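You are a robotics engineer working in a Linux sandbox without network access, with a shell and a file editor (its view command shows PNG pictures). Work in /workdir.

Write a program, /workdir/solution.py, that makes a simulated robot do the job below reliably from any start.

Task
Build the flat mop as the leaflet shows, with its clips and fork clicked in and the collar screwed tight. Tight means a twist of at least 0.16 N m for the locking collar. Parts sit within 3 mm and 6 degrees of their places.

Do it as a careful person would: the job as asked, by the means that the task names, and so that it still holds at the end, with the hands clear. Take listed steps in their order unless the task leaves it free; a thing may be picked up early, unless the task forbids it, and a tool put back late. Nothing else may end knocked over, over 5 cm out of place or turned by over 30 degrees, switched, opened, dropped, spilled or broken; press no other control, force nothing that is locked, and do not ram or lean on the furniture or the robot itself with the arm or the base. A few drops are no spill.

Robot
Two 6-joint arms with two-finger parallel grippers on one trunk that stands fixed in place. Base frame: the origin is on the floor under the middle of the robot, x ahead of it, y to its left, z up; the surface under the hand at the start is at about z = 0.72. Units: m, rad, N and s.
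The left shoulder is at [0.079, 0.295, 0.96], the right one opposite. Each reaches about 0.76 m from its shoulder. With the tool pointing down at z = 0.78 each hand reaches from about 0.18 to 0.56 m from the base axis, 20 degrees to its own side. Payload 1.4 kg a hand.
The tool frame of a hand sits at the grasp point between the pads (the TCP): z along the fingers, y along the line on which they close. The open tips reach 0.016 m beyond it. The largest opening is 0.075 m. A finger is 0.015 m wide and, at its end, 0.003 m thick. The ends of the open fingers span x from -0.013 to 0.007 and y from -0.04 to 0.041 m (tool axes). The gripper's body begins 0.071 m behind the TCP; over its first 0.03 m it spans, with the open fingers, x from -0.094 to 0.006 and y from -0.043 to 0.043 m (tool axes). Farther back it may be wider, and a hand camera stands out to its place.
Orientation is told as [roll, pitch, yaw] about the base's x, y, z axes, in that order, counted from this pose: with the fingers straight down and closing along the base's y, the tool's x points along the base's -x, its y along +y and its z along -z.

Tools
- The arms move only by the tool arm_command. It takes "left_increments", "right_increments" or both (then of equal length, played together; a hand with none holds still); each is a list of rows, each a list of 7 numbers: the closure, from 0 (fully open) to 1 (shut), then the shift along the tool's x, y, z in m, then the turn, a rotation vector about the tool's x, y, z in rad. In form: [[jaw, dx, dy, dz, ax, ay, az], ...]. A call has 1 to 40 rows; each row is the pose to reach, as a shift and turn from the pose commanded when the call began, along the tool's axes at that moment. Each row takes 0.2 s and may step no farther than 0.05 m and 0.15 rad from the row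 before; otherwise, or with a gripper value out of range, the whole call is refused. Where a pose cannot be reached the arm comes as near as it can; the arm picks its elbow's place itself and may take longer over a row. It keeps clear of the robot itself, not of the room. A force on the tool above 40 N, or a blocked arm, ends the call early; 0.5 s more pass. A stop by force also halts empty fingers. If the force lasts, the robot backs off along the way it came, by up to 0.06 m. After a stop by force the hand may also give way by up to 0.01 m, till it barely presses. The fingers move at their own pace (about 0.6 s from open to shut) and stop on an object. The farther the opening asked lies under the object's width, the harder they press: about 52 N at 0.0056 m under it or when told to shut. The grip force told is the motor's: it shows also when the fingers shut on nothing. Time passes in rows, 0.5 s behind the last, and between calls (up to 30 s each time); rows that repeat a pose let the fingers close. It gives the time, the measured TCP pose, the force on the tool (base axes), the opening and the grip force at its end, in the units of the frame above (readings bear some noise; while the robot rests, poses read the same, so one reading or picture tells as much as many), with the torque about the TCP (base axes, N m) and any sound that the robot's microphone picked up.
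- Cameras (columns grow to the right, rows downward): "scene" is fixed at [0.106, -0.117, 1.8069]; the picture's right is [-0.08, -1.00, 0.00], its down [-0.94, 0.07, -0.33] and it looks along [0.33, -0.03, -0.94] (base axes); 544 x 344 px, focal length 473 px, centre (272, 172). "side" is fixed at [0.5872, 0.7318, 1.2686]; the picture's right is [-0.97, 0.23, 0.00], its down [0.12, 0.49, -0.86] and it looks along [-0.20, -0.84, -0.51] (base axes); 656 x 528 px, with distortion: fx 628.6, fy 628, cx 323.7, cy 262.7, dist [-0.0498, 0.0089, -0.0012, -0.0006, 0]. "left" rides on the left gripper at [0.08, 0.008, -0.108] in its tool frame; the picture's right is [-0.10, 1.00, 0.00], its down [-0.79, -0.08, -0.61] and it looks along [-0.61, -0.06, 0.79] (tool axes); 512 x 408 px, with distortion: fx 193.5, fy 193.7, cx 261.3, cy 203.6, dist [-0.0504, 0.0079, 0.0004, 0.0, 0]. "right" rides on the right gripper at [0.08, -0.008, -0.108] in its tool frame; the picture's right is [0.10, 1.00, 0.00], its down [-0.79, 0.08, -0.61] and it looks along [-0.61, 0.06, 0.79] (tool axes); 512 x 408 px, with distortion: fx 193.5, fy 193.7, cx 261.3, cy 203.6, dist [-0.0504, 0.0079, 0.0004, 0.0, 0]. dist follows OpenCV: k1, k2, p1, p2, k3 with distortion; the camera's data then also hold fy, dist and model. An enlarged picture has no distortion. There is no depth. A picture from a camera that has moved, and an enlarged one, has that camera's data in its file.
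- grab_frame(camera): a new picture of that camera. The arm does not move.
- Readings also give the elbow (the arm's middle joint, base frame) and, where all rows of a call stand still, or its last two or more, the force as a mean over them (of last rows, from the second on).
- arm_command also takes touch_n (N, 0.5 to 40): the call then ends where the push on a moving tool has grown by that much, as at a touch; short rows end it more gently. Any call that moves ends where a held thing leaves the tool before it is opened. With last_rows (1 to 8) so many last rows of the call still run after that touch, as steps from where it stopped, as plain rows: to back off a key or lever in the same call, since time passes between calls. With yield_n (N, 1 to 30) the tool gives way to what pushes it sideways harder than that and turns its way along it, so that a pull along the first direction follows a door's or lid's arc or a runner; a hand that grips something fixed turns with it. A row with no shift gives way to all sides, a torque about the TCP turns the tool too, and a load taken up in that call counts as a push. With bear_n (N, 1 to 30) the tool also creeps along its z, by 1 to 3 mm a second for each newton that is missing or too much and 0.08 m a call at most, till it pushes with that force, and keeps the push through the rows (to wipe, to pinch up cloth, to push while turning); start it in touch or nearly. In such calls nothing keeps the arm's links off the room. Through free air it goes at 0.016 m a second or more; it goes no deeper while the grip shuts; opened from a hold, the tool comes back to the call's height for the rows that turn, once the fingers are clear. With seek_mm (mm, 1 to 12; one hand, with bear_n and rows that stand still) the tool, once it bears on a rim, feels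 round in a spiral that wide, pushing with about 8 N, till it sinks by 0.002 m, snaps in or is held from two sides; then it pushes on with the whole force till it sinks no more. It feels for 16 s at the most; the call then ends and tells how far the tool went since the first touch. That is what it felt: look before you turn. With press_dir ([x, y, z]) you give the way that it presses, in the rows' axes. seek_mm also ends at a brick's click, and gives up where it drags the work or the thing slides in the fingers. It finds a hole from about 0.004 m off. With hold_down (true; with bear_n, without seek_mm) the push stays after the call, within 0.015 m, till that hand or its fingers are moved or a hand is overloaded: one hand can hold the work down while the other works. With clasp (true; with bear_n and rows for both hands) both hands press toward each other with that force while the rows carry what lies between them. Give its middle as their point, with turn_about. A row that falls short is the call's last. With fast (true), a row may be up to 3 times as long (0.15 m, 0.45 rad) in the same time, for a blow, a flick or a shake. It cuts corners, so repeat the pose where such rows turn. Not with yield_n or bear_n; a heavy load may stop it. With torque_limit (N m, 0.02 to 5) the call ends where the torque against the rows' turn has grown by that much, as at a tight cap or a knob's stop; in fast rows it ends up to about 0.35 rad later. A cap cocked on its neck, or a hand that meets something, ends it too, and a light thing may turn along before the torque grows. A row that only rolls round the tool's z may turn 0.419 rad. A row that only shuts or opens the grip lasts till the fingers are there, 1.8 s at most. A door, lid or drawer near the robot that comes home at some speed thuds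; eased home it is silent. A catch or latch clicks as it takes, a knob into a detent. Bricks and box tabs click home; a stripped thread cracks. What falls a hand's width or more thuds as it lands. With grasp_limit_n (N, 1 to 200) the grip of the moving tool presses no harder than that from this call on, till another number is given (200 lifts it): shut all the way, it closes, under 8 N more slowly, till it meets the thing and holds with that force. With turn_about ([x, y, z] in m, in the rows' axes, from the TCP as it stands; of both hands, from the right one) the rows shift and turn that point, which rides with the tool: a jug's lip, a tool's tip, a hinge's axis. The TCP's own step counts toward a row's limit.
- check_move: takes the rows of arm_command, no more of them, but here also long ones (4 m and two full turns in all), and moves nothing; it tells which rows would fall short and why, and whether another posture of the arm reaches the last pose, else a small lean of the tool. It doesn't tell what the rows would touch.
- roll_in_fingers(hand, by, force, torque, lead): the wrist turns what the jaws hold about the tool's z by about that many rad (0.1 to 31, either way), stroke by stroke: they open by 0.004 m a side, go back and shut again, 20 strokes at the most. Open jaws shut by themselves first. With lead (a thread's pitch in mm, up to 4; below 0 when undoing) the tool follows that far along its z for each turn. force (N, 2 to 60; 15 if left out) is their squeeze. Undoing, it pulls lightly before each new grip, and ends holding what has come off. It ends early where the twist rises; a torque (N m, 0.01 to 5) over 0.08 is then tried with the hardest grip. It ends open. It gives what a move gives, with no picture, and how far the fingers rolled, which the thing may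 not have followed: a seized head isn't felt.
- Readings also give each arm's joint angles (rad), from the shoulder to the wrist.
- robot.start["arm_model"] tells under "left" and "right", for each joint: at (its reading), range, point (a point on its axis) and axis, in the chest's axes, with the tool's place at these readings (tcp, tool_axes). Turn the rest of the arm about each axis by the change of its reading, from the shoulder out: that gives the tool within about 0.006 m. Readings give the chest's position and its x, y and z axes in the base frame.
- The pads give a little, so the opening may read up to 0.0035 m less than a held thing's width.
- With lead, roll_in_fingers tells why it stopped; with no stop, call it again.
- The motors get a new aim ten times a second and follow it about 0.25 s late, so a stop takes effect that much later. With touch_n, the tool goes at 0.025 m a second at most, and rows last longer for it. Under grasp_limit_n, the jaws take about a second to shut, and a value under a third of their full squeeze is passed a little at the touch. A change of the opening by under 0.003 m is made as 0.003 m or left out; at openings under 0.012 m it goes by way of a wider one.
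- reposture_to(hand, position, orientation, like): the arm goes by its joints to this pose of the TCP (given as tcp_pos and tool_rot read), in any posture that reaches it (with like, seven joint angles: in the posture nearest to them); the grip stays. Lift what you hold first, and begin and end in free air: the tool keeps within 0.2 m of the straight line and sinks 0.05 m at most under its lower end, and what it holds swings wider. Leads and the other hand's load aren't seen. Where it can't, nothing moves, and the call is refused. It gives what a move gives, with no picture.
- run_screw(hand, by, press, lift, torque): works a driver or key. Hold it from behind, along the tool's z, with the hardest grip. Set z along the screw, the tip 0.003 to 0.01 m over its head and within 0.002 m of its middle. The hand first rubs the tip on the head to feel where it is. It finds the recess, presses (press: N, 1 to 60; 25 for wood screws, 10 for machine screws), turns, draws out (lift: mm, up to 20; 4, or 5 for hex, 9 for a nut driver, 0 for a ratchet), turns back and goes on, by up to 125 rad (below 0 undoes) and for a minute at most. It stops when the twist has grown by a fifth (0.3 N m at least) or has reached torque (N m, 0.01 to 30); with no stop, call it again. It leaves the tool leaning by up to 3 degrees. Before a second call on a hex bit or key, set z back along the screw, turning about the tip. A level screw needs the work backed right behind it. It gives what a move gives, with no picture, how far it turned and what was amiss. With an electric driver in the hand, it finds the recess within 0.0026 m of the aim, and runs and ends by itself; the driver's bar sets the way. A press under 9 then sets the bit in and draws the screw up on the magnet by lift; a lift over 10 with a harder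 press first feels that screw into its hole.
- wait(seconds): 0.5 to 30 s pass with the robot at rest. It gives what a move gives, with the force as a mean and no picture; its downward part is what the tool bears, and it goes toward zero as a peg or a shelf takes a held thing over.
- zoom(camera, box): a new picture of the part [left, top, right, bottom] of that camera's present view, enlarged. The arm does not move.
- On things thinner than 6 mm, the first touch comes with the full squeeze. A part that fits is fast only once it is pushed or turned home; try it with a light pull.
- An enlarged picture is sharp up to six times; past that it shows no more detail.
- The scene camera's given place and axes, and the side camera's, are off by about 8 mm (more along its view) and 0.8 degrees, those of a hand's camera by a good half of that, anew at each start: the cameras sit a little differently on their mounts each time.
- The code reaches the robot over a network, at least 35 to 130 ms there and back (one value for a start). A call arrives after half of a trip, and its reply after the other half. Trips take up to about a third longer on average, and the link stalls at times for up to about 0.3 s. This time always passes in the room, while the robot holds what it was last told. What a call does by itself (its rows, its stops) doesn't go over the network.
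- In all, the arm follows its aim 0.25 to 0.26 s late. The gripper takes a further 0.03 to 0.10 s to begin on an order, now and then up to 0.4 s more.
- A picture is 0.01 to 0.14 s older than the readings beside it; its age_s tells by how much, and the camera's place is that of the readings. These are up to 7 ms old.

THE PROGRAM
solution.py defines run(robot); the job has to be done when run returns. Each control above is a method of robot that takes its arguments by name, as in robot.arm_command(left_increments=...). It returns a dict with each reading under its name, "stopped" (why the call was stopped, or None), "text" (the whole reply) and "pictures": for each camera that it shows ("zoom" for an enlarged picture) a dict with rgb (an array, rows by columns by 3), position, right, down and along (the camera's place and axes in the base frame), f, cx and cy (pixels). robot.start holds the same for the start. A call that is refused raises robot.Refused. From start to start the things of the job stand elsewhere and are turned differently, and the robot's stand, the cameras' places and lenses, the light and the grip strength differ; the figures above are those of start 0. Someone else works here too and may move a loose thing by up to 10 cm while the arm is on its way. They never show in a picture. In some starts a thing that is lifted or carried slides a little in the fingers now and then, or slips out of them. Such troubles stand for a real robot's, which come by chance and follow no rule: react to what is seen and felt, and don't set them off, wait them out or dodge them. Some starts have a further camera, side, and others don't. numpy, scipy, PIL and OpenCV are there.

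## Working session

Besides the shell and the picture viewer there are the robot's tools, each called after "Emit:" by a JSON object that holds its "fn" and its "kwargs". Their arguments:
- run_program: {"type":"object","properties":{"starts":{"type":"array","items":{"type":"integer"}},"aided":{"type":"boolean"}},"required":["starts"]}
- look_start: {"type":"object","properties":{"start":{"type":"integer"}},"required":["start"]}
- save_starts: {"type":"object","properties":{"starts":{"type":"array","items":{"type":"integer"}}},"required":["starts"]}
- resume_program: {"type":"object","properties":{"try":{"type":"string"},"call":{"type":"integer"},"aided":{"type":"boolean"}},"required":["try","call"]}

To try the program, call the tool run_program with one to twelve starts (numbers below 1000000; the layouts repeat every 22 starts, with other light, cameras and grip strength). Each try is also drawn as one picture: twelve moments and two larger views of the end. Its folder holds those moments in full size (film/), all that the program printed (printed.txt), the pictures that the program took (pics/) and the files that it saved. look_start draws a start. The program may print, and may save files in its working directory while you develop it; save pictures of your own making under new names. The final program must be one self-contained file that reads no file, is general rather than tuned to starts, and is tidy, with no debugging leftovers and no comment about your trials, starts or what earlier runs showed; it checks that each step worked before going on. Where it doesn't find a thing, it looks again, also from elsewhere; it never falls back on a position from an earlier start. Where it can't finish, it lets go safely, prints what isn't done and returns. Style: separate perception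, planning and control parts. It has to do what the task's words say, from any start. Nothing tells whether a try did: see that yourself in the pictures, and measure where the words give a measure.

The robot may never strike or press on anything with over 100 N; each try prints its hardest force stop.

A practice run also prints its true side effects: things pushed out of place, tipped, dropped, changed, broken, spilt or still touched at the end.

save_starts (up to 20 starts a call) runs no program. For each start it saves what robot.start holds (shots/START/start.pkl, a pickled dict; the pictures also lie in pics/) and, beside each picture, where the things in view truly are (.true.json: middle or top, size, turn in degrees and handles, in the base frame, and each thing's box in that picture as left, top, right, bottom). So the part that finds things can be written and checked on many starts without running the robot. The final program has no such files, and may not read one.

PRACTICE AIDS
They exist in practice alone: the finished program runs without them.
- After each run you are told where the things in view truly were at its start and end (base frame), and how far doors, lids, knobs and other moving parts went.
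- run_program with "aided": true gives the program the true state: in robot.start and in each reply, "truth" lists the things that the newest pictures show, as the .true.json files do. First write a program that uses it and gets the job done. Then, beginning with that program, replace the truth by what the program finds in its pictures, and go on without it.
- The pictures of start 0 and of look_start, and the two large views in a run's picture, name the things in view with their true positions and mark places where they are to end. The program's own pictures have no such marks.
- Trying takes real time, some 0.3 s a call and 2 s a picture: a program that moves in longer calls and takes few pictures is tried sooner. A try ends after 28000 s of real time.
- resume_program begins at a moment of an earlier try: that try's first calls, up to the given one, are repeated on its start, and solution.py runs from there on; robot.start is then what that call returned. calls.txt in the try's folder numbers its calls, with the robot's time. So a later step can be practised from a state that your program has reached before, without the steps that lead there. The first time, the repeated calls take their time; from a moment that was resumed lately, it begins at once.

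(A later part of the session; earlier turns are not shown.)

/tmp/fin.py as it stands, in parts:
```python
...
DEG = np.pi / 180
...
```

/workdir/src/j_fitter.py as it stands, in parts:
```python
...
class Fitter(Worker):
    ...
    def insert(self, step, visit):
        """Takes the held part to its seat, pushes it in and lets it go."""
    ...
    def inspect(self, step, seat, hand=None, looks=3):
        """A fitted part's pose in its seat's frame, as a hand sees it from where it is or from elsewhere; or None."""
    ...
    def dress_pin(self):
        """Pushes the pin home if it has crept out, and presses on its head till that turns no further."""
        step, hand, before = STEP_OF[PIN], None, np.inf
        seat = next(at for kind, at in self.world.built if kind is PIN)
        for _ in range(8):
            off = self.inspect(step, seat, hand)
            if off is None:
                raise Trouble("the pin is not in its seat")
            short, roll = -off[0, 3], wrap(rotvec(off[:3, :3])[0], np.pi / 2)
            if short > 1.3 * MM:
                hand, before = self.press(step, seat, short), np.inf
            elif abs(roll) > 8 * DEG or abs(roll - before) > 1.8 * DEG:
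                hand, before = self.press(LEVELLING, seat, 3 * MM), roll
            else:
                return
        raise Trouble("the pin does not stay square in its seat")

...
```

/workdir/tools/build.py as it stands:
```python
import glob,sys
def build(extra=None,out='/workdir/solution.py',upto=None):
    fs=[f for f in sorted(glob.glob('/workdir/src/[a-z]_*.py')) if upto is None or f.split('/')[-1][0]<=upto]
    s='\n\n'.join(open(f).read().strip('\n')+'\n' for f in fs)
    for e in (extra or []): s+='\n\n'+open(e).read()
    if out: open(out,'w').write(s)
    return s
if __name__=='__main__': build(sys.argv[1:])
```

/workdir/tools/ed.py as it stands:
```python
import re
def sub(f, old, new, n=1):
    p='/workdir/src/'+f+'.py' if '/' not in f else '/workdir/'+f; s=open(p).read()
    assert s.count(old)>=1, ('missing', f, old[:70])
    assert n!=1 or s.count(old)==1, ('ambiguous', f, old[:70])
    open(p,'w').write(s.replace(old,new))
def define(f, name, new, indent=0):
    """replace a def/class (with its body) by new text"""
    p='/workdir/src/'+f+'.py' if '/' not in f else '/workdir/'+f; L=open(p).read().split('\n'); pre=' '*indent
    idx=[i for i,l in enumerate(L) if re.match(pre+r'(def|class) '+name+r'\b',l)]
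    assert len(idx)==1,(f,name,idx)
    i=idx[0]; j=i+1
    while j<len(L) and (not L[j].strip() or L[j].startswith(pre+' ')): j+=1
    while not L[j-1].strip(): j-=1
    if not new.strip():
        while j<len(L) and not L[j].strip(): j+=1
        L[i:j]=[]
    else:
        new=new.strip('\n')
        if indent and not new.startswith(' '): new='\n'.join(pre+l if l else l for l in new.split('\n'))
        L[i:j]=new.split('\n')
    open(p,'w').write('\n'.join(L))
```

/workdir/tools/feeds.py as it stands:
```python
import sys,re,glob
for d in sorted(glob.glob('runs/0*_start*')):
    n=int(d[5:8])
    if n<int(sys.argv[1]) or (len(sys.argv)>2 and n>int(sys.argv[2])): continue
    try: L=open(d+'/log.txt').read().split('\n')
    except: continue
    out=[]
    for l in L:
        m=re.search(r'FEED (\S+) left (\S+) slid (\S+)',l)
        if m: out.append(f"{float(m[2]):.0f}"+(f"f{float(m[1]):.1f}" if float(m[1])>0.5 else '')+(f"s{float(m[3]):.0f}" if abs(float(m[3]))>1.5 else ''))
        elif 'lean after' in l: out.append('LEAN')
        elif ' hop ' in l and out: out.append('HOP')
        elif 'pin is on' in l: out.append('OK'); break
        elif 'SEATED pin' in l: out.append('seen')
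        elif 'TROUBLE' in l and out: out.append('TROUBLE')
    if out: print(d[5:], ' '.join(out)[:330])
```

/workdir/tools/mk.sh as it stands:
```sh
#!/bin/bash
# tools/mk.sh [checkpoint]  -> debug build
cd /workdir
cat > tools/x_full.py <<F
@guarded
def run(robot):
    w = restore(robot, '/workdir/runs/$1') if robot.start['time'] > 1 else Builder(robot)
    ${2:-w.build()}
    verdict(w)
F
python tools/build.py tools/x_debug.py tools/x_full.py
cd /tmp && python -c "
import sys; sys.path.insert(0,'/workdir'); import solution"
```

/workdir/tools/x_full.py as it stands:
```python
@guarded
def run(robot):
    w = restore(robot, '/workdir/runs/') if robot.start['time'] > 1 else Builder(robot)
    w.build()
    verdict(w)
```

Emit:
{"fn": "run_program", "kwargs": {"starts": [45,46,47,48,49,50,51,52], "aided": true}}

```text
start 45: the program ran to its end; ended at 1400 s after 846 calls; force stops 0; side effects: none; picture: runs/060_start45/film.png
truly, at the start (base frame, m): mop plate middle [0.397, 0.024, 0.729], turned 4.0 degrees; handle socket middle [0.461, -0.096, 0.759], turned -173.0 degrees; pivot pin middle [0.461, -0.404, 0.728], turned -160.0 degrees; handle tube middle [0.426, -0.32, 0.834], turned -110.0 degrees; cloth clip middle [0.517, -0.094, 0.73], turned -105.0 degrees; cloth clip middle [0.4, 0.238, 0.73], turned 35.0 degrees; cloth clip middle [0.58, -0.03, 0.73], turned 121.0 degrees; cloth clip middle [0.587, -0.136, 0.73], turned 141.0 degrees; swivel fork middle [0.578, 0.166, 0.736], turned 140.0 degrees; locking collar middle [0.562, -0.285, 0.733], turned -62.0 degrees; handle stand middle [0.426, -0.32, 0.745], turned -110.0 degrees; brown card box lid flap middle [0.533, 0.325, 0.721], turned to 0.0 degrees (shut 90.0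, open 0.0); brown card box right lid wing middle [0.432, 0.421, 0.721], turned to 0.0 degrees (shut 90.0, open 0.0); brown card box lid middle [0.533, 0.424, 0.721], turned to 0.0 degrees (shut 90.0, open 0.0)
truly, at the end (base frame, m): mop plate middle [0.398, 0.026, 0.729], turned 3.0 degrees; handle socket middle [0.398, 0.026, 0.783], turned 0.0 degrees; pivot pin middle [0.409, 0.026, 0.762], turned 3.0 degrees; handle tube middle [0.398, 0.025, 0.888], turned -63.0 degrees; cloth clip middle [0.304, -0.002, 0.739], turned -85.0 degrees; cloth clip middle [0.491, 0.053, 0.739], turned -82.0 degrees; cloth clip middle [0.494, 0.007, 0.739], turned 121.0 degrees; cloth clip middle [0.301, 0.044, 0.739], turned -104.0 degrees; swivel fork middle [0.398, 0.026, 0.751], turned 2.0 degrees; locking collar middle [0.398, 0.026, 0.817], turned -30.0 degrees; handle stand middle [0.426, -0.32, 0.745], turned -110.0 degrees; brown card box right lid wing middle [0.432, 0.421, 0.721], turned to 0.0 degrees (shut 90.0, open 0.0); brown card box right back ear middle [0.422, 0.528, 0.721], turned to 0.0 degrees (shut 90.0, open 0.0); brown card box lid flap middle [0.533, 0.325, 0.721], turned to 0.0 degrees (shut 90.0, open 0.0); brown card box lid middle [0.533, 0.424, 0.721], turned to 0.0 degrees (shut 90.0, open 0.0); brown card box right side middle [0.422, 0.637, 0.721], turned to 0.0 degrees (shut 90.0, open 0.0)
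truly, parts that move: brown card box lid flap turns from 90 (shut) to 0 (open) degrees: 0 at the start, 0 to 0 on the way, 0 at the end; brown card box right lid wing turns from 90 (shut) to 0 (open) degrees: 0 at the start, 0 to 0 on the way, 0 at the end; brown card box lid turns from 90 (shut) to 0 (open) degrees: 0 at the start, 0 to 0 on the way, 0 at the end; brown card box right back ear turns from 90 (shut) to 0 (open) degrees: 0 at the start, 0 to 0 on the way, 0 at the end; brown card box right side turns from 90 (shut) to 0 (open) degrees: 0 at the start, 0 to 0 on the way, 0 at the end; brown card box left lid wing turns from 90 (shut) to 0 (open) degrees: 0 at the start, 0 to 0 on the way, 0 at the end; brown card box back wall turns from 90 (shut) to 0 (open) degrees: -0 at the start, -0 to -0 on the way, -0 at the end

start 46: the program ran to its end; ended at 1604 s after 938 calls; force stops 0; side effects: none; picture: runs/060_start46/film.png
truly, at the start (base frame, m): mop plate middle [0.344, -0.077, 0.729], turned 164.0 degrees; handle socket middle [0.305, -0.205, 0.759], turned -100.0 degrees; pivot pin middle [0.41, 0.112, 0.728], turned -94.0 degrees; handle tube middle [0.563, -0.331, 0.834], turned -55.0 degrees; cloth clip middle [0.443, 0.187, 0.73], turned 107.0 degrees; cloth clip middle [0.54, -0.062, 0.73], turned -99.0 degrees; cloth clip middle [0.506, 0.059, 0.73], turned -36.0 degrees; cloth clip middle [0.643, 0.147, 0.73], turned -79.0 degrees; swivel fork middle [0.727, 0.165, 0.736], turned 65.0 degrees; locking collar middle [0.342, -0.33, 0.733], turned -22.0 degrees; handle stand middle [0.563, -0.331, 0.745], turned -55.0 degrees; brown card box right lid wing middle [0.432, 0.421, 0.721], turned to 0.0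 degrees (shut 90.0, open 0.0); brown card box lid flap middle [0.533, 0.325, 0.721], turned to 0.0 degrees (shut 90.0, open 0.0)
truly, at the end (base frame, m): mop plate middle [0.343, -0.081, 0.729], turned 163.0 degrees; handle socket middle [0.343, -0.081, 0.783], turned -20.0 degrees; pivot pin middle [0.354, -0.084, 0.762], turned -18.0 degrees; handle tube middle [0.343, -0.08, 0.888], turned -28.0 degrees; cloth clip middle [0.245, -0.076, 0.739], turned 42.0 degrees; cloth clip middle [0.428, -0.13, 0.739], turned 74.0 degrees; cloth clip middle [0.258, -0.031, 0.739], turned 102.0 degrees; cloth clip middle [0.441, -0.086, 0.739], turned -100.0 degrees; swivel fork middle [0.343, -0.081, 0.751], turned -18.0 degrees; locking collar middle [0.343, -0.081, 0.817], turned 113.0 degrees; brown card box right lid wing middle [0.432, 0.421, 0.721], turned to 0.0 degrees (shut 90.0, open 0.0); brown card box right back ear middle [0.422, 0.528, 0.721], turned to 0.0 degrees (shut 90.0, open 0.0); brown card box lid flap middle [0.533, 0.325, 0.721], turned to 0.0 degrees (shut 90.0, open 0.0); brown card box lid middle [0.533, 0.424, 0.721], turned to 0.0 degrees (shut 90.0, open 0.0); handle stand middle [0.563, -0.331, 0.745], turned -55.0 degrees
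truly, parts that move: brown card box right lid wing turns from 90 (shut) to 0 (open) degrees: 0 at the start, 0 to 0 on the way, 0 at the end; brown card box lid flap turns from 90 (shut) to 0 (open) degrees: 0 at the start, 0 to 0 on the way, 0 at the end; brown card box right back ear turns from 90 (shut) to 0 (open) degrees: 0 at the start, 0 to 0 on the way, 0 at the end; brown card box lid turns from 90 (shut) to 0 (open) degrees: 0 at the start, 0 to 0 on the way, 0 at the end; brown card box left lid wing turns from 90 (shut) to 0 (open) degrees: 0 at the start, 0 to 0 on the way, 0 at the end; brown card box back wall turns from 90 (shut) to 0 (open) degrees: -0 at the start, -0 to -0 on the way, -0 at the end; brown card box left back ear turns from 90 (shut) to 0 (open) degrees: 0 at the start, 0 to 0 on the way, 0 at the end

start 47: the program ran to its end; ended at 1438 s after 869 calls; force stops 0; side effects: none; picture: runs/060_start47/film.png
truly, at the start (base frame, m): mop plate middle [0.403, -0.062, 0.729], turned 23.0 degrees; handle socket middle [0.653, -0.113, 0.759], turned -150.0 degrees; pivot pin middle [0.33, -0.218, 0.728], turned 58.0 degrees; handle tube middle [0.451, -0.297, 0.834], turned -61.0 degrees; cloth clip middle [0.364, 0.097, 0.73], turned 165.0 degrees; cloth clip middle [0.349, 0.241, 0.73], turned -179.0 degrees; cloth clip middle [0.501, 0.12, 0.73], turned 24.0 degrees; cloth clip middle [0.586, 0.044, 0.73], turned -141.0 degrees; swivel fork middle [0.517, 0.207, 0.736], turned -153.0 degrees; locking collar middle [0.637, -0.04, 0.733], turned -137.0 degrees; handle stand middle [0.451, -0.297, 0.745], turned -61.0 degrees; brown card box lid flap middle [0.533, 0.375, 0.721], turned to 0.0 degrees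 (shut 90.0, open 0.0); brown card box right lid wing middle [0.432, 0.471, 0.721], turned to 0.0 degrees (shut 90.0, open 0.0); brown card box lid middle [0.533, 0.474, 0.721], turned to 0.0 degrees (shut 90.0, open 0.0); brown card box left lid wing middle [0.634, 0.471, 0.721], turned to 0.0 degrees (shut 90.0, open 0.0); brown card box right back ear middle [0.422, 0.578, 0.721], turned to 0.0 degrees (shut 90.0, open 0.0)
truly, at the end (base frame, m): mop plate middle [0.403, -0.067, 0.729], turned 22.0 degrees; handle socket middle [0.403, -0.068, 0.783], turned -161.0 degrees; pivot pin middle [0.414, -0.063, 0.762], turned 22.0 degrees; handle tube middle [0.403, -0.067, 0.888], turned 177.0 degrees; cloth clip middle [0.324, -0.124, 0.739], turned 10.0 degrees; cloth clip middle [0.5, -0.053, 0.739], turned 39.0 degrees; cloth clip middle [0.307, -0.082, 0.739], turned 159.0 degrees; cloth clip middle [0.483, -0.011, 0.739], turned -92.0 degrees; swivel fork middle [0.403, -0.067, 0.751], turned -158.0 degrees; locking collar middle [0.403, -0.068, 0.817], turned -74.0 degrees; handle stand middle [0.451, -0.297, 0.745], turned -61.0 degrees; brown card box right lid wing middle [0.432, 0.471, 0.721], turned to 0.0 degrees (shut 90.0, open 0.0); brown card box right back ear middle [0.422, 0.578, 0.721], turned to 0.0 degrees (shut 90.0, open 0.0); brown card box lid flap middle [0.533, 0.375, 0.721], turned to 0.0 degrees (shut 90.0, open 0.0); brown card box lid middle [0.533, 0.474, 0.721], turned to 0.0 degrees (shut 90.0, open 0.0)
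truly, parts that move: brown card box lid flap turns from 90 (shut) to 0 (open) degrees: 0 at the start, 0 to 0 on the way, 0 at the end; brown card box right lid wing turns from 90 (shut) to 0 (open) degrees: 0 at the start, 0 to 0 on the way, 0 at the end; brown card box lid turns from 90 (shut) to 0 (open) degrees: 0 at the start, 0 to 0 on the way, 0 at the end; brown card box left lid wing turns from 90 (shut) to 0 (open) degrees: 0 at the start, 0 to 0 on the way, 0 at the end; brown card box right back ear turns from 90 (shut) to 0 (open) degrees: 0 at the start, 0 to 0 on the way, 0 at the end; brown card box back wall turns from 90 (shut) to 0 (open) degrees: -0 at the start, -0 to -0 on the way, -0 at the end

start 48: the program ran to its end; ended at 1825 s after 1104 calls; force stops 0; side effects: none; picture: runs/060_start48/film.png
truly, at the start (base frame, m): mop plate middle [0.327, -0.039, 0.729], turned 84.0 degrees; handle socket middle [0.417, -0.226, 0.759], turned -175.0 degrees; pivot pin middle [0.534, -0.099, 0.728], turned -76.0 degrees; handle tube middle [0.57, -0.392, 0.834], turned -75.0 degrees; cloth clip middle [0.567, -0.214, 0.73], turned -41.0 degrees; cloth clip middle [0.364, 0.199, 0.73], turned 118.0 degrees; cloth clip middle [0.68, 0.001, 0.73], turned -25.0 degrees; cloth clip middle [0.599, -0.056, 0.73], turned 176.0 degrees; swivel fork middle [0.487, -0.194, 0.736], turned 62.0 degrees; locking collar middle [0.575, -0.298, 0.733], turned -55.0 degrees; handle stand middle [0.57, -0.392, 0.745], turned -75.0 degrees; brown card box lid flap middle [0.533, 0.275, 0.721], turned to 0.0 degrees (shut 90.0, open 0.0); brown card box right lid wing middle [0.432, 0.371, 0.721], turned to 0.0 degrees (shut 90.0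, open 0.0)
truly, at the end (base frame, m): mop plate middle [0.324, -0.048, 0.729], turned 83.0 degrees; handle socket middle [0.324, -0.048, 0.783], turned 81.0 degrees; pivot pin middle [0.325, -0.038, 0.762], turned 84.0 degrees; handle tube middle [0.324, -0.048, 0.888], turned 118.0 degrees; cloth clip middle [0.29, -0.14, 0.739], turned 163.0 degrees; cloth clip middle [0.336, -0.145, 0.739], turned -72.0 degrees; cloth clip middle [0.312, 0.049, 0.739], turned -145.0 degrees; cloth clip middle [0.358, 0.043, 0.739], turned -116.0 degrees; swivel fork middle [0.324, -0.048, 0.751], turned 83.0 degrees; locking collar middle [0.324, -0.048, 0.817], turned 118.0 degrees; brown card box right lid wing middle [0.432, 0.371, 0.721], turned to 0.0 degrees (shut 90.0, open 0.0); brown card box right back ear middle [0.422, 0.478, 0.721], turned to 0.0 degrees (shut 90.0, open 0.0); brown card box right side middle [0.422, 0.587, 0.721], turned to 0.0 degrees (shut 90.0, open 0.0); brown card box lid middle [0.533, 0.374, 0.721], turned to 0.0 degrees (shut 90.0, open 0.0); handle stand middle [0.563, -0.393, 0.745], turned -75.0 degrees; brown card box lid flap middle [0.533, 0.275, 0.721], turned to 0.0 degrees (shut 90.0, open 0.0)
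truly, parts that move: brown card box lid flap turns from 90 (shut) to 0 (open) degrees: 0 at the start, 0 to 0 on the way, 0 at the end; brown card box right lid wing turns from 90 (shut) to 0 (open) degrees: 0 at the start, 0 to 0 on the way, 0 at the end; brown card box right back ear turns from 90 (shut) to 0 (open) degrees: 0 at the start, 0 to 0 on the way, 0 at the end; brown card box lid turns from 90 (shut) to 0 (open) degrees: 0 at the start, 0 to 0 on the way, 0 at the end; brown card box right side turns from 90 (shut) to 0 (open) degrees: 0 at the start, 0 to 0 on the way, 0 at the end; brown card box back wall turns from 90 (shut) to 0 (open) degrees: -0 at the start, -0 to -0 on the way, -0 at the end; brown card box left lid wing turns from 90 (shut) to 0 (open) degrees: 0 at the start, 0 to 0 on the way, 0 at the end

start 49: the program ran to its end; ended at 1364 s after 820 calls; force stops 0; side effects: none; picture: runs/060_start49/film.png
truly, at the start (base frame, m): mop plate middle [0.41, -0.107, 0.729], turned -168.0 degrees; handle socket middle [0.645, -0.304, 0.759], turned -56.0 degrees; pivot pin middle [0.613, -0.089, 0.728], turned -143.0 degrees; handle tube middle [0.481, -0.281, 0.834], turned -56.0 degrees; cloth clip middle [0.5, 0.135, 0.73], turned -147.0 degrees; cloth clip middle [0.541, 0.057, 0.73], turned 12.0 degrees; cloth clip middle [0.621, 0.057, 0.73], turned -107.0 degrees; cloth clip middle [0.575, 0.197, 0.73], turned -5.0 degrees; swivel fork middle [0.367, 0.061, 0.736], turned 71.0 degrees; locking collar middle [0.305, -0.239, 0.733], turned -25.0 degrees; handle stand middle [0.481, -0.281, 0.745], turned -56.0 degrees; brown card box right lid wing middle [0.432, 0.471, 0.721], turned to 0.0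 degrees (shut 90.0, open 0.0); brown card box right back ear middle [0.422, 0.578, 0.721], turned to 0.0 degrees (shut 90.0, open 0.0); brown card box lid middle [0.533, 0.474, 0.721], turned to 0.0 degrees (shut 90.0, open 0.0); brown card box right side middle [0.422, 0.687, 0.721], turned to 0.0 degrees (shut 90.0, open 0.0); brown card box lid flap middle [0.533, 0.375, 0.721], turned to 0.0 degrees (shut 90.0, open 0.0)
truly, at the end (base frame, m): mop plate middle [0.404, -0.109, 0.729], turned -168.0 degrees; handle socket middle [0.404, -0.109, 0.783], turned 10.0 degrees; pivot pin middle [0.415, -0.106, 0.762], turned 12.0 degrees; handle tube middle [0.404, -0.109, 0.888], turned -178.0 degrees; cloth clip middle [0.316, -0.151, 0.739], turned 163.0 degrees; cloth clip middle [0.502, -0.112, 0.739], turned -9.0 degrees; cloth clip middle [0.492, -0.067, 0.739], turned -89.0 degrees; cloth clip middle [0.306, -0.106, 0.739], turned 165.0 degrees; swivel fork middle [0.404, -0.109, 0.751], turned 13.0 degrees; locking collar middle [0.404, -0.109, 0.817], turned 134.0 degrees; brown card box right lid wing middle [0.432, 0.471, 0.721], turned to 0.0 degrees (shut 90.0, open 0.0); handle stand middle [0.481, -0.281, 0.745], turned -56.0 degrees; brown card box right back ear middle [0.422, 0.578, 0.721], turned to 0.0 degrees (shut 90.0, open 0.0); brown card box lid flap middle [0.533, 0.375, 0.721], turned to 0.0 degrees (shut 90.0, open 0.0); brown card box lid middle [0.533, 0.474, 0.721], turned to 0.0 degrees (shut 90.0, open 0.0)
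truly, parts that move: brown card box right lid wing turns from 90 (shut) to 0 (open) degrees: 0 at the start, 0 to 0 on the way, 0 at the end; brown card box right back ear turns from 90 (shut) to 0 (open) degrees: 0 at the start, 0 to 0 on the way, 0 at the end; brown card box lid turns from 90 (shut) to 0 (open) degrees: 0 at the start, 0 to 0 on the way, 0 at the end; brown card box right side turns from 90 (shut) to 0 (open) degrees: 0 at the start, 0 to 0 on the way, 0 at the end; brown card box lid flap turns from 90 (shut) to 0 (open) degrees: 0 at the start, 0 to 0 on the way, 0 at the end; brown card box left lid wing turns from 90 (shut) to 0 (open) degrees: 0 at the start, 0 to 0 on the way, 0 at the end; brown card box back wall turns from 90 (shut) to 0 (open) degrees: -0 at the start, -0 to -0 on the way, -0 at the end

start 50: the program ran to its end; ended at 1491 s after 926 calls; force stops 0; side effects: none; picture: runs/060_start50/film.png
truly, at the start (base frame, m): mop plate middle [0.381, -0.115, 0.729], turned 94.0 degrees; handle socket middle [0.628, -0.184, 0.759], turned 112.0 degrees; pivot pin middle [0.631, -0.264, 0.728], turned 134.0 degrees; handle tube middle [0.573, -0.366, 0.834], turned -100.0 degrees; cloth clip middle [0.566, 0.207, 0.73], turned 59.0 degrees; cloth clip middle [0.406, 0.22, 0.73], turned -93.0 degrees; cloth clip middle [0.542, 0.095, 0.73], turned 176.0 degrees; cloth clip middle [0.479, -0.163, 0.73], turned -109.0 degrees; swivel fork middle [0.373, 0.114, 0.736], turned 57.0 degrees; locking collar middle [0.404, -0.406, 0.733], turned 50.0 degrees; brown card box right back ear middle [0.422, 0.478, 0.721], turned to 0.0 degrees (shut 90.0, open 0.0); brown card box right lid wing middle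 [0.432, 0.371, 0.721], turned to 0.0 degrees (shut 90.0, open 0.0); brown card box right side middle [0.422, 0.587, 0.721], turned to 0.0 degrees (shut 90.0, open 0.0); brown card box back wall middle [0.533, 0.478, 0.721], turned to -0.0 degrees (shut 90.0, open 0.0); brown card box lid middle [0.533, 0.374, 0.721], turned to 0.0 degrees (shut 90.0, open 0.0); brown card box right front ear middle [0.422, 0.696, 0.721], turned to -0.0 degrees (shut 90.0, open 0.0)
truly, at the end (base frame, m): mop plate middle [0.376, -0.108, 0.729], turned 92.0 degrees; handle socket middle [0.377, -0.108, 0.783], turned 90.0 degrees; pivot pin middle [0.377, -0.119, 0.762], turned -87.0 degrees; handle tube middle [0.376, -0.108, 0.888], turned 76.0 degrees; cloth clip middle [0.351, -0.014, 0.739], turned -73.0 degrees; cloth clip middle [0.397, -0.012, 0.739], turned -49.0 degrees; cloth clip middle [0.356, -0.204, 0.739], turned -162.0 degrees; cloth clip middle [0.402, -0.202, 0.739], turned 109.0 degrees; swivel fork middle [0.376, -0.108, 0.751], turned 93.0 degrees; locking collar middle [0.377, -0.108, 0.817], turned 97.0 degrees; brown card box right lid wing middle [0.432, 0.371, 0.721], turned to 0.0 degrees (shut 90.0, open 0.0); brown card box right back ear middle [0.422, 0.478, 0.721], turned to 0.0 degrees (shut 90.0, open 0.0); brown card box right side middle [0.422, 0.587, 0.721], turned to 0.0 degrees (shut 90.0, open 0.0); brown card box lid middle [0.533, 0.374, 0.721], turned to 0.0 degrees (shut 90.0, open 0.0); brown card box lid flap middle [0.533, 0.275, 0.721], turned to 0.0 degrees (shut 90.0, open 0.0); handle stand middle [0.571, -0.366, 0.745], turned -100.0 degrees
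truly, parts that move: brown card box right back ear turns from 90 (shut) to 0 (open) degrees: 0 at the start, 0 to 0 on the way, 0 at the end; brown card box right lid wing turns from 90 (shut) to 0 (open) degrees: 0 at the start, 0 to 0 on the way, 0 at the end; brown card box right side turns from 90 (shut) to 0 (open) degrees: 0 at the start, 0 to 0 on the way, 0 at the end; brown card box back wall turns from 90 (shut) to 0 (open) degrees: -0 at the start, -0 to -0 on the way, -0 at the end; brown card box lid turns from 90 (shut) to 0 (open) degrees: 0 at the start, 0 to 0 on the way, 0 at the end; brown card box right front ear turns from 90 (shut) to 0 (open) degrees: -0 at the start, -0 to -0 on the way, -0 at the end; brown card box lid flap turns from 90 (shut) to 0 (open) degrees: 0 at the start, 0 to 0 on the way, 0 at the end; brown card box left lid wing turns from 90 (shut) to 0 (open) degrees: 0 at the start, 0 to 0 on the way, 0 at the end

start 51: the program ran to its end; ended at 1391 s after 820 calls; force stops 0; side effects: none; picture: runs/060_start51/film.png
truly, at the start (base frame, m): mop plate middle [0.409, -0.045, 0.729], turned 0.0 degrees; handle socket middle [0.421, -0.249, 0.759], turned -46.0 degrees; pivot pin middle [0.436, -0.326, 0.728], turned 151.0 degrees; handle tube middle [0.575, -0.222, 0.834], turned -80.0 degrees; cloth clip middle [0.392, 0.312, 0.73], turned 156.0 degrees; cloth clip middle [0.629, 0.0, 0.73], turned 110.0 degrees; cloth clip middle [0.495, 0.203, 0.73], turned -143.0 degrees; cloth clip middle [0.546, 0.108, 0.73], turned 71.0 degrees; swivel fork middle [0.356, 0.185, 0.736], turned 109.0 degrees; locking collar middle [0.477, -0.187, 0.733], turned 83.0 degrees; brown card box lid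 flap middle [0.583, 0.425, 0.721], turned to 0.0 degrees (shut 90.0, open 0.0); brown card box right lid wing middle [0.482, 0.521, 0.721], turned to 0.0 degrees (shut 90.0, open 0.0)
truly, at the end (base frame, m): mop plate middle [0.403, -0.044, 0.729], turned -1.0 degrees; handle socket middle [0.403, -0.044, 0.783], turned 176.0 degrees; pivot pin middle [0.414, -0.044, 0.762], turned -1.0 degrees; handle tube middle [0.403, -0.044, 0.888], turned -45.0 degrees; cloth clip middle [0.307, -0.065, 0.739], turned 170.0 degrees; cloth clip middle [0.497, -0.07, 0.739], turned 149.0 degrees; cloth clip middle [0.498, -0.024, 0.739], turned 0.0 degrees; cloth clip middle [0.308, -0.019, 0.739], turned 107.0 degrees; swivel fork middle [0.403, -0.044, 0.751], turned -1.0 degrees; locking collar middle [0.403, -0.044, 0.817], turned 125.0 degrees; brown card box right lid wing middle [0.482, 0.521, 0.721], turned to 0.0 degrees (shut 90.0, open 0.0)
truly, parts that move: brown card box lid flap turns from 90 (shut) to 0 (open) degrees: 0 at the start, 0 to 0 on the way, 0 at the end; brown card box right lid wing turns from 90 (shut) to 0 (open) degrees: 0 at the start, 0 to 0 on the way, 0 at the end; brown card box lid turns from 90 (shut) to 0 (open) degrees: 0 at the start, 0 to 0 on the way, 0 at the end; brown card box left lid wing turns from 90 (shut) to 0 (open) degrees: 0 at the start, 0 to 0 on the way, 0 at the end; brown card box right back ear turns from 90 (shut) to 0 (open) degrees: 0 at the start, 0 to 0 on the way, 0 at the end; brown card box back wall turns from 90 (shut) to 0 (open) degrees: -0 at the start, -0 to -0 on the way, -0 at the end

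start 52: the program ran to its end; ended at 1458 s after 910 calls; force stops 0; side effects: none; picture: runs/060_start52/film.png
truly, at the start (base frame, m): mop plate middle [0.458, -0.11, 0.729], turned -90.0 degrees; handle socket middle [0.581, 0.0, 0.759], turned -130.0 degrees; pivot pin middle [0.658, -0.214, 0.728], turned -69.0 degrees; handle tube middle [0.444, -0.36, 0.834], turned -91.0 degrees; cloth clip middle [0.45, 0.165, 0.73], turned -40.0 degrees; cloth clip middle [0.363, 0.098, 0.73], turned 134.0 degrees; cloth clip middle [0.436, 0.078, 0.73], turned 141.0 degrees; cloth clip middle [0.36, -0.254, 0.73], turned 141.0 degrees; swivel fork middle [0.651, 0.039, 0.736], turned -74.0 degrees; locking collar middle [0.574, -0.237, 0.733], turned 83.0 degrees; handle stand middle [0.444, -0.36, 0.745], turned -91.0 degrees; brown card box lid flap middle [0.533, 0.275, 0.721], turned to 0.0 degrees (shut 90.0, open 0.0); brown card box right lid wing middle [0.432, 0.371, 0.721], turned to 0.0 degrees (shut 90.0, open 0.0); brown card box lid middle [0.533, 0.374, 0.721], turned to 0.0 degrees (shut 90.0, open 0.0); brown card box right back ear middle [0.422, 0.478, 0.721], turned to 0.0 degrees (shut 90.0, open 0.0); brown card box left lid wing middle [0.634, 0.371, 0.721], turned to 0.0 degrees (shut 90.0, open 0.0)
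truly, at the end (base frame, m): mop plate middle [0.458, -0.109, 0.729], turned -91.0 degrees; handle socket middle [0.459, -0.109, 0.783], turned -94.0 degrees; pivot pin middle [0.458, -0.12, 0.762], turned -92.0 degrees; handle tube middle [0.458, -0.109, 0.888], turned -69.0 degrees; cloth clip middle [0.436, -0.014, 0.739], turned 19.0 degrees; cloth clip middle [0.48, -0.204, 0.739], turned -64.0 degrees; cloth clip middle [0.482, -0.014, 0.739], turned 127.0 degrees; cloth clip middle [0.434, -0.204, 0.739], turned 59.0 degrees; swivel fork middle [0.458, -0.109, 0.751], turned 89.0 degrees; locking collar middle [0.459, -0.109, 0.817], turned 103.0 degrees; handle stand middle [0.444, -0.36, 0.745], turned -91.0 degrees; brown card box right lid wing middle [0.432, 0.371, 0.721], turned to 0.0 degrees (shut 90.0, open 0.0); brown card box right back ear middle [0.422, 0.478, 0.721], turned to 0.0 degrees (shut 90.0, open 0.0); brown card box right side middle [0.422, 0.587, 0.721], turned to 0.0 degrees (shut 90.0, open 0.0); brown card box lid middle [0.533, 0.374, 0.721], turned to 0.0 degrees (shut 90.0, open 0.0); brown card box lid flap middle [0.533, 0.275, 0.721], turned to 0.0 degrees (shut 90.0, open 0.0)
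truly, parts that move: brown card box lid flap turns from 90 (shut) to 0 (open) degrees: 0 at the start, 0 to 0 on the way, 0 at the end; brown card box right lid wing turns from 90 (shut) to 0 (open) degrees: 0 at the start, 0 to 0 on the way, 0 at the end; brown card box lid turns from 90 (shut) to 0 (open) degrees: 0 at the start, 0 to 0 on the way, 0 at the end; brown card box right back ear turns from 90 (shut) to 0 (open) degrees: 0 at the start, 0 to 0 on the way, 0 at the end; brown card box left lid wing turns from 90 (shut) to 0 (open) degrees: 0 at the start, 0 to 0 on the way, 0 at the end; brown card box right side turns from 90 (shut) to 0 (open) degrees: 0 at the start, 0 to 0 on the way, 0 at the end; brown card box back wall turns from 90 (shut) to 0 (open) degrees: -0 at the start, -0 to -0 on the way, -0 at the end; brown card box left back ear turns from 90 (shut) to 0 (open) degrees: 0 at the start, 0 to 0 on the way, 0 at the end
```

```bash
cd /workdir; cat tools/tr.sh; tools/tr.sh 060; python tools/feeds.py 60; grep -h VERDICT runs/060*/log.txt | cut -c1-330
```

```text
#!/bin/bash
# troubles per run
for d in /workdir/runs/$1_*; do echo "== $(basename $d) $(grep -c 'CHECKPOINT step' $d/log.txt) steps; $(tail -1 $d/log.txt)"; grep "TROUBLE\|Error" $d/log.txt | sed 's/ [0-9]*s\] TROUBLE/]/' | cut -c1-130 | awk '{k=$0; sub(/^\[[0-9]*\] /,"",k); if (k!=p) printf "%s%s", (NR>1?"\n":""), $0; else printf " +"; p=k} END {print ""}' | head -${2:-8}; done
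== 060_start45 9 steps; [845 94s] END

== 060_start46 9 steps; [937 93s] END

== 060_start47 9 steps; [868 71s] END

== 060_start48 9 steps; [1103 101s] END

== 060_start49 9 steps; [819 82s] END

== 060_start50 9 steps; [925 79s] END

== 060_start51 9 steps; [819 83s] END

== 060_start52 10 steps; [909 110s] END
[116] the clip is not where it was 
[876] the pin does not stay square in its seat 
060_start45 5 4 -3f0.7 30f1.0 28 23f0.6 21 17f0.7 15f0.6 9f1.1 7f0.6 2f1.0 1f0.8 1f1.5s2 seen seen OK
060_start46 6 4 1 -3f0.8 31f1.0 28 25 19f0.8 17 10f0.8 6 4 0 0f0.6 0f1.5s3 seen OK
060_start47 7 4 -0 32f1.0 28 27 21f0.7 19 14f0.8 11f0.6 5f0.8 4 1f1.0 1f1.2 1f2.0s4 seen OK
060_start48 7 5 5f0.8s2 5f1.6s2 HOP 5 5 5f1.1s2 HOP 5 5 HOP 7 5 5s2 HOP 5 5 5f1.0 HOP 5 3 -2f0.8 36f1.0 34f1.1 28f1.8 25f1.2 25f1.6 17f2.2 16f1.2 11f2.1 10f1.7s2 6f2.4s2 3f2.5s2 1f2.5s2 0f2.9s3 1f3.8s8 seen OK
060_start49 6 2 -2 29f1.0 27 19f0.8 17 12 9 5 1f0.5 1 1f1.2s2 seen seen OK
060_start50 6 3 3 1f1.1s4 38f1.0 34f0.9 29f0.9 24f0.8 20f0.5 18 14f0.9 13f1.0 8f1.6 6f1.4 1f1.7 -2f1.5 seen OK
060_start51 6 3 1f0.5 -7f0.8 29f1.0 27f0.7 21f1.2 18f0.7 13f0.8 11f0.7 5f1.1 3f0.8 1f1.2 1f1.5s2 1f2.3s3 seen OK
060_start52 5 3 -3f0.5 32f1.0 31 23f1.3 22 15f0.8 13 11f0.6 11f1.1 11f1.9s2 1f2.8 1f1.3s2 1f2.2s2 seen OK
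[845 94s] VERDICT so [ 0  0 54] y-3 t0 | pi [11 -1 33] y0 t3 | tu [  0  -1 159] y0 t0 | cl [-95 -23  10] y0 t0 | cl [94 22 10] y0 t0 | cl [ 95 -24  10] y0 t0 | cl [-96  23  10] y0 t0 | fo [ 0  0 22] y-1 t0 | co [ 0  0 88] y0 t0 latched True
[937 93s] VERDICT so [ 0  0 54] y-2 t0 | pi [-11   0  33] y-1 t3 | tu [  0  -1 159] y0 t0 | cl [95 24 10] y0 t0 | cl [-96  22  10] y0 t0 | cl [ 96 -23  10] y0 t0 | cl [-95 -24  10] y0 t0 | fo [ 0  0 22] y-1 t0 | co [ 0  0 88] y0 t0 latched True
[868 71s] VERDICT so [ 0 -1 54] y-2 t0 | pi [12  0 33] y0 t2 | tu [  0   0 159] y0 t0 | cl [-95 -23  10] y0 t0 | cl [ 95 -23  10] y0 t0 | cl [-95  22  10] y0 t0 | cl [95 22 10] y0 t0 | fo [ 0  0 22] y0 t0 | co [ 0 -1 88] y0 t0 latched True
[1103 101s] VERDICT so [ 0  0 54] y-2 t0 | pi [10  0 33] y1 t4 | tu [  0   0 159] y0 t0 | cl [-95  23  10] y0 t0 | cl [-95 -24  10] y0 t0 | cl [95 24 10] y0 t0 | cl [ 94 -23  10] y0 t0 | fo [ 0  0 22] y0 t0 | co [ 0  0 88] y0 t0 latched True
[819 82s] VERDICT so [ 0  0 54] y-1 t0 | pi [-11  -1  33] y0 t3 | tu [  0   0 159] y0 t0 | cl [95 23 10] y0 t0 | cl [-95  23  10] y0 t0 | cl [-95 -23  10] y0 t0 | cl [ 95 -23  10] y0 t0 | fo [ 0  0 22] y1 t0 | co [ 0  0 88] y0 t0 latched True
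[925 79s] VERDICT so [ 0 -1 54] y-2 t0 | pi [-11  -1  33] y0 t3 | tu [  0   0 159] y0 t0 | cl [95 22 10] y0 t0 | cl [ 95 -24  10] y0 t0 | cl [-95  23  10] y0 t0 | cl [-95 -23  10] y0 t0 | fo [ 0  0 22] y1 t0 | co [ 0 -1 88] y0 t0 latched True
[819 83s] VERDICT so [ 0  0 54] y-3 t0 | pi [11  0 33] y0 t2 | tu [  0   0 159] y0 t0 | cl [-96 -23  10] y0 t0 | cl [ 94 -24  10] y0 t0 | cl [95 22 10] y0 t0 | cl [-95  23  10] y0 t0 | fo [ 0  0 22] y0 t0 | co [ 0  0 88] y0 t0 latched True
[909 110s] VERDICT so [ 0  1 54] y-3 t0 | pi [11  0 33] y-1 t2 | tu [  0   0 159] y0 t0 | cl [-95 -24  10] y0 t0 | cl [95 24 10] y0 t0 | cl [-95  22  10] y0 t0 | cl [ 95 -22  10] y0 t0 | fo [ 0  0 22] y0 t0 | co [ 0  1 88] y0 t0 latched True
```

```bash
cd /workdir && grep -n "SEATED pin\|TROUBLE\|PRINT The collar" runs/060_start52/log.txt | cut -c1-170 | tail -14; grep -n "line \|hop\|FEED" runs/060_start48/log.txt | sed -n '/FEED/,$p' | head -24 | cut -c1-170;  N=$(grep -n FEED runs/060_start48/log.txt | head -1 | cut -d: -f1); sed -n "$((N-24)),${N}p" runs/060_start48/log.txt | grep -v "settle\|fused" | cut -c1-170
```

```text
465:[357 69s] SEATED pin [-0.42 -0.34 -0.48  3.69 -1.74  0.72] 0.480 err [-1.7  3.6  0.4] true [0.457, -0.121, 0.762] yaw -90.0 tilt 8
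596:[454 81s] PRINT The collar is on.
865:[761 86s] PRINT The collar has taken a twist of 0.24 N m.
872:[770 89s] SEATED pin [-1.28  0.15 -0.14 -6.72 -1.93 -0.94] 0.894 err [-0.4  2.1  1.1] true [0.458, -0.12, 0.761] yaw -92.0 tilt 8
883:[783 91s] SEATED pin [-1.07  0.3  -0.42  5.55 -1.76 -0.84] 0.904 err [-1.3  3.1 -0.1] true [0.458, -0.12, 0.762] yaw -91.0 tilt 2
893:[795 93s] SEATED pin [-1.07  0.02 -0.88  2.36 -1.97  0.05] 0.822 err [-1.9  3.6  0.3] true [0.458, -0.12, 0.762] yaw -92.0 tilt 2
904:[808 95s] SEATED pin [-1.23  0.4  -0.48 -3.   -1.03 -0.95] 0.908 err [-1.7  3.4 -0.2] true [0.458, -0.12, 0.762] yaw -91.0 tilt 2
914:[820 97s] SEATED pin [-1.05  0.21 -0.51 -0.19 -2.79 -0.58] 0.794 err [-2.3  3.4 -0. ] true [0.458, -0.12, 0.762] yaw -92.0 tilt 2
924:[832 100s] SEATED pin [-1.51  0.26 -0.2   0.14 -2.44 -0.8 ] 0.805 err [-1.8  4.4  0.2] true [0.458, -0.12, 0.762] yaw -91.0 tilt 2
950:[853 102s] SEATED pin [-0.27  0.17 -0.57  6.44 -1.58 -1.35] 0.920 err [-1.6  2.7 -0.4] true [0.458, -0.119, 0.762] yaw -92.0 tilt 2
961:[866 105s] SEATED pin [-0.09  0.06 -0.86  1.88 -1.56 -0.51] 0.823 err [-1.6  3.1 -0. ] true [0.458, -0.119, 0.762] yaw -91.0 tilt 2
971:[876 105s] TROUBLE the pin does not stay square in its seat 
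986:[896 108s] SEATED pin [ 0.    0.38 -0.52 -2.66 -2.69 -0.82] 0.806 err [-1.6  3.4  0.2] true [0.458, -0.12, 0.762] yaw -92.0 tilt 2
996:[908 110s] SEATED pin [-0.47  0.41 -0.22 -2.11 -1.63 -1.21] 0.696 err [-1.3  3.5 -0.3] true [0.458, -0.12, 0.762] yaw -92.0 tilt 2
477:[382 56s] FEED 0.000 left 7.287 slid 0.414 [-3.05  2.19  0.51] [-1.26  0.06 -0.1   0.01]
480:[384 57s] FEED 0.483 left 5.189 slid 1.080 [-3.64  1.12  0.81] [-0.97  0.43 -0.51  0.11]
483:[386 57s] FEED 0.802 left 5.028 slid 1.567 [-4.25  1.15 -0.09] [-1.01  1.09 -1.02  0.15]
486:[388 57s] FEED 1.648 left 4.958 slid 2.112 [-3.78  0.61 -0.4 ] [-1.22  1.55 -1.19  0.18]
493:[394 58s] line 0 [-3.91 -1.2  -3.38] [ 1.21 -0.45  0.13]
500:[397 58s] line 1 [ 0.12 -0.13  0.29] [-0.47  0.34 -0.01]
501:[397 58s] hop [1.7 0. ]
511:[405 58s] FEED 0.000 left 5.331 slid 0.393 [-2.92  1.    0.71] [-1.2   1.78 -0.13  0.05]
514:[407 59s] FEED 0.276 left 5.101 slid 1.036 [-4.28  1.46  0.51] [-1.49  1.84 -0.96  0.23]
517:[409 59s] FEED 1.059 left 4.985 slid 1.636 [-1.17 -0.33 -0.1 ] [-1.55  2.09 -1.07  0.25]
524:[415 59s] line 0 [-2.42 -0.22 -4.01] [ 1.31 -0.23  0.03]
532:[419 60s] line 1 [ 1.12 -0.36 -0.01] [-0.6   0.22  0.17]
533:[419 60s] hop [-1.7  0. ]
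542:[426 60s] FEED 0.000 left 5.270 slid 0.402 [-2.66  0.43  1.01] [-1.65  1.43 -0.3  -0.  ]
545:[428 60s] FEED 0.495 left 5.018 slid 1.086 [-0.22 -0.73  0.1 ] [-1.62  2.   -1.14  0.1 ]
552:[434 61s] line 0 [-3.58  0.06 -3.31] [ 0.94 -0.21 -0.08]
559:[437 61s] line 1 [-0.03 -0.79  0.13] [-0.17  0.18  0.13]
570:[444 61s] line 2 [-0.31  0.33 -0.79] [ 0.05 -0.08 -0.02]
580:[450 62s] line 3 [-0.86  0.37 -0.67] [-0.19  0.18  0.03]
581:[450 62s] hop [0.  1.2]
586:[453 62s] FEED 0.000 left 7.027 slid 0.947 [-2.58  0.63  0.61] [-0.79  0.74 -0.06  0.09]
589:[455 62s] FEED 0 left 5.241 slid 1.393 [-3.59  1.63  1.1 ] [-1.08  1.41 -0.41  0.14]
592:[457 62s] FEED 0.452 left 5.155 slid 1.990 [ 0.13 -0.29  1.4 ] [-0.99  2.08 -0.84  0.31]
599:[463 63s] line 0 [-4.33 -0.66 -3.12] [ 0.92 -0.15  0.06]
[367 55s] pick miss [ 1.3   0.45 -0.5 ]
[368 55s]   cmd right 1 {} F [1.9 0.4 0.3] T [-0.01  0.05  0.01] w 15.0 | 
[370 55s]    slid? 0.750 0.955 [ 5.09  0.05 -0.55] -0.193
[370 55s]   load 0.98 0.96 n111 [ 5.09  0.05 -0.55 -0.3  -0.19  0.48] err [-6.8  2.5 -0.6] true [0.539, -0.095, 0.75] yaw -87.0 tilt 2
[370 55s] plan r-3 cost 0.133 at [0.32 0.   0.77]  spare 73
[370 55s] CHECKPOINT holding
[373 55s]    lead [ -4.81 -11.13   6.14  -5.95  -4.76  -4.35] run [ 1.  1. -1.  1.  1.  1.] q [ 0.96  1.16  0.86  1.2   0.02 -0.57] [2.21 0.47 3.15]
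[374 56s]    slid? 0.919 0.919 [-0.11 -0.06  0.13] 0.075
[374 56s]   load 0.95 0.95 n111 [-0.09 -0.07  0.05 -0.02  0.02 -0.01] err [-8.   2.2 -0.1] true [0.332, 0.025, 0.759] yaw 84.0 tilt 3
[375 56s]   plate 0.87 0.95 n384 err [-7.4  2.4  0.4] true [0.326, -0.039, 0.729] yaw 84.0 tilt 0 yaw 84.0
[375 56s] line 0 [-4.09 -1.33 -3.47] [ 1.28 -0.11 -0.04]
[378 56s]    lead [ -2.24 -15.4   11.28 -10.32  -4.57  -3.87] run [ 1.  1. -1.  1.  1.  1.] q [ 0.95  1.12  0.94  1.16  0.01 -0.57] [1.51 0.61 3.91]
[379 56s]    slid? 0.940 0.940 [-0.04 -0.04 -0.1 ] -0.040
[379 56s]   load 0.97 0.95 n111 [-0.01 -0.05 -0.16  0.03 -0.   -0.02] err [-7.9  2.2 -0.4] true [0.333, 0.021, 0.763] yaw 84.0 tilt 2
[380 56s]   plate 0.86 0.94 n356 err [-6.9  2.3  0.2] true [0.326, -0.039, 0.729] yaw 84.0 tilt 0 yaw 83.9
[380 56s] line 1 [ 0.08 -0.4   0.29] [0.11 0.1  0.08]
[382 56s]   plate 0.83 0.93 n169 err [-6.8  2.   0.2] true [0.326, -0.039, 0.729] yaw 84.0 tilt 0 yaw 83.9
[382 56s] FEED 0.000 left 7.287 slid 0.414 [-3.05  2.19  0.51] [-1.26  0.06 -0.1   0.01]
```

```bash
cd /workdir && cat > /tmp/e8.py <<'E'
import sys; sys.path.insert(0,'tools')
from ed import *
sub('j_fitter', """        for _ in range(8):
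            off = self.inspect(step, seat, hand)""", """        for attempt in range(8):
            off = self.inspect(step, seat, hand)""")
sub('j_fitter', "abs(roll - before) > 1.8 * DEG:", "abs(roll - before) > (1 + attempt) * 1.1 * DEG:")
E
python /tmp/e8.py; tools/mk.sh
```

```text
(no output)
```

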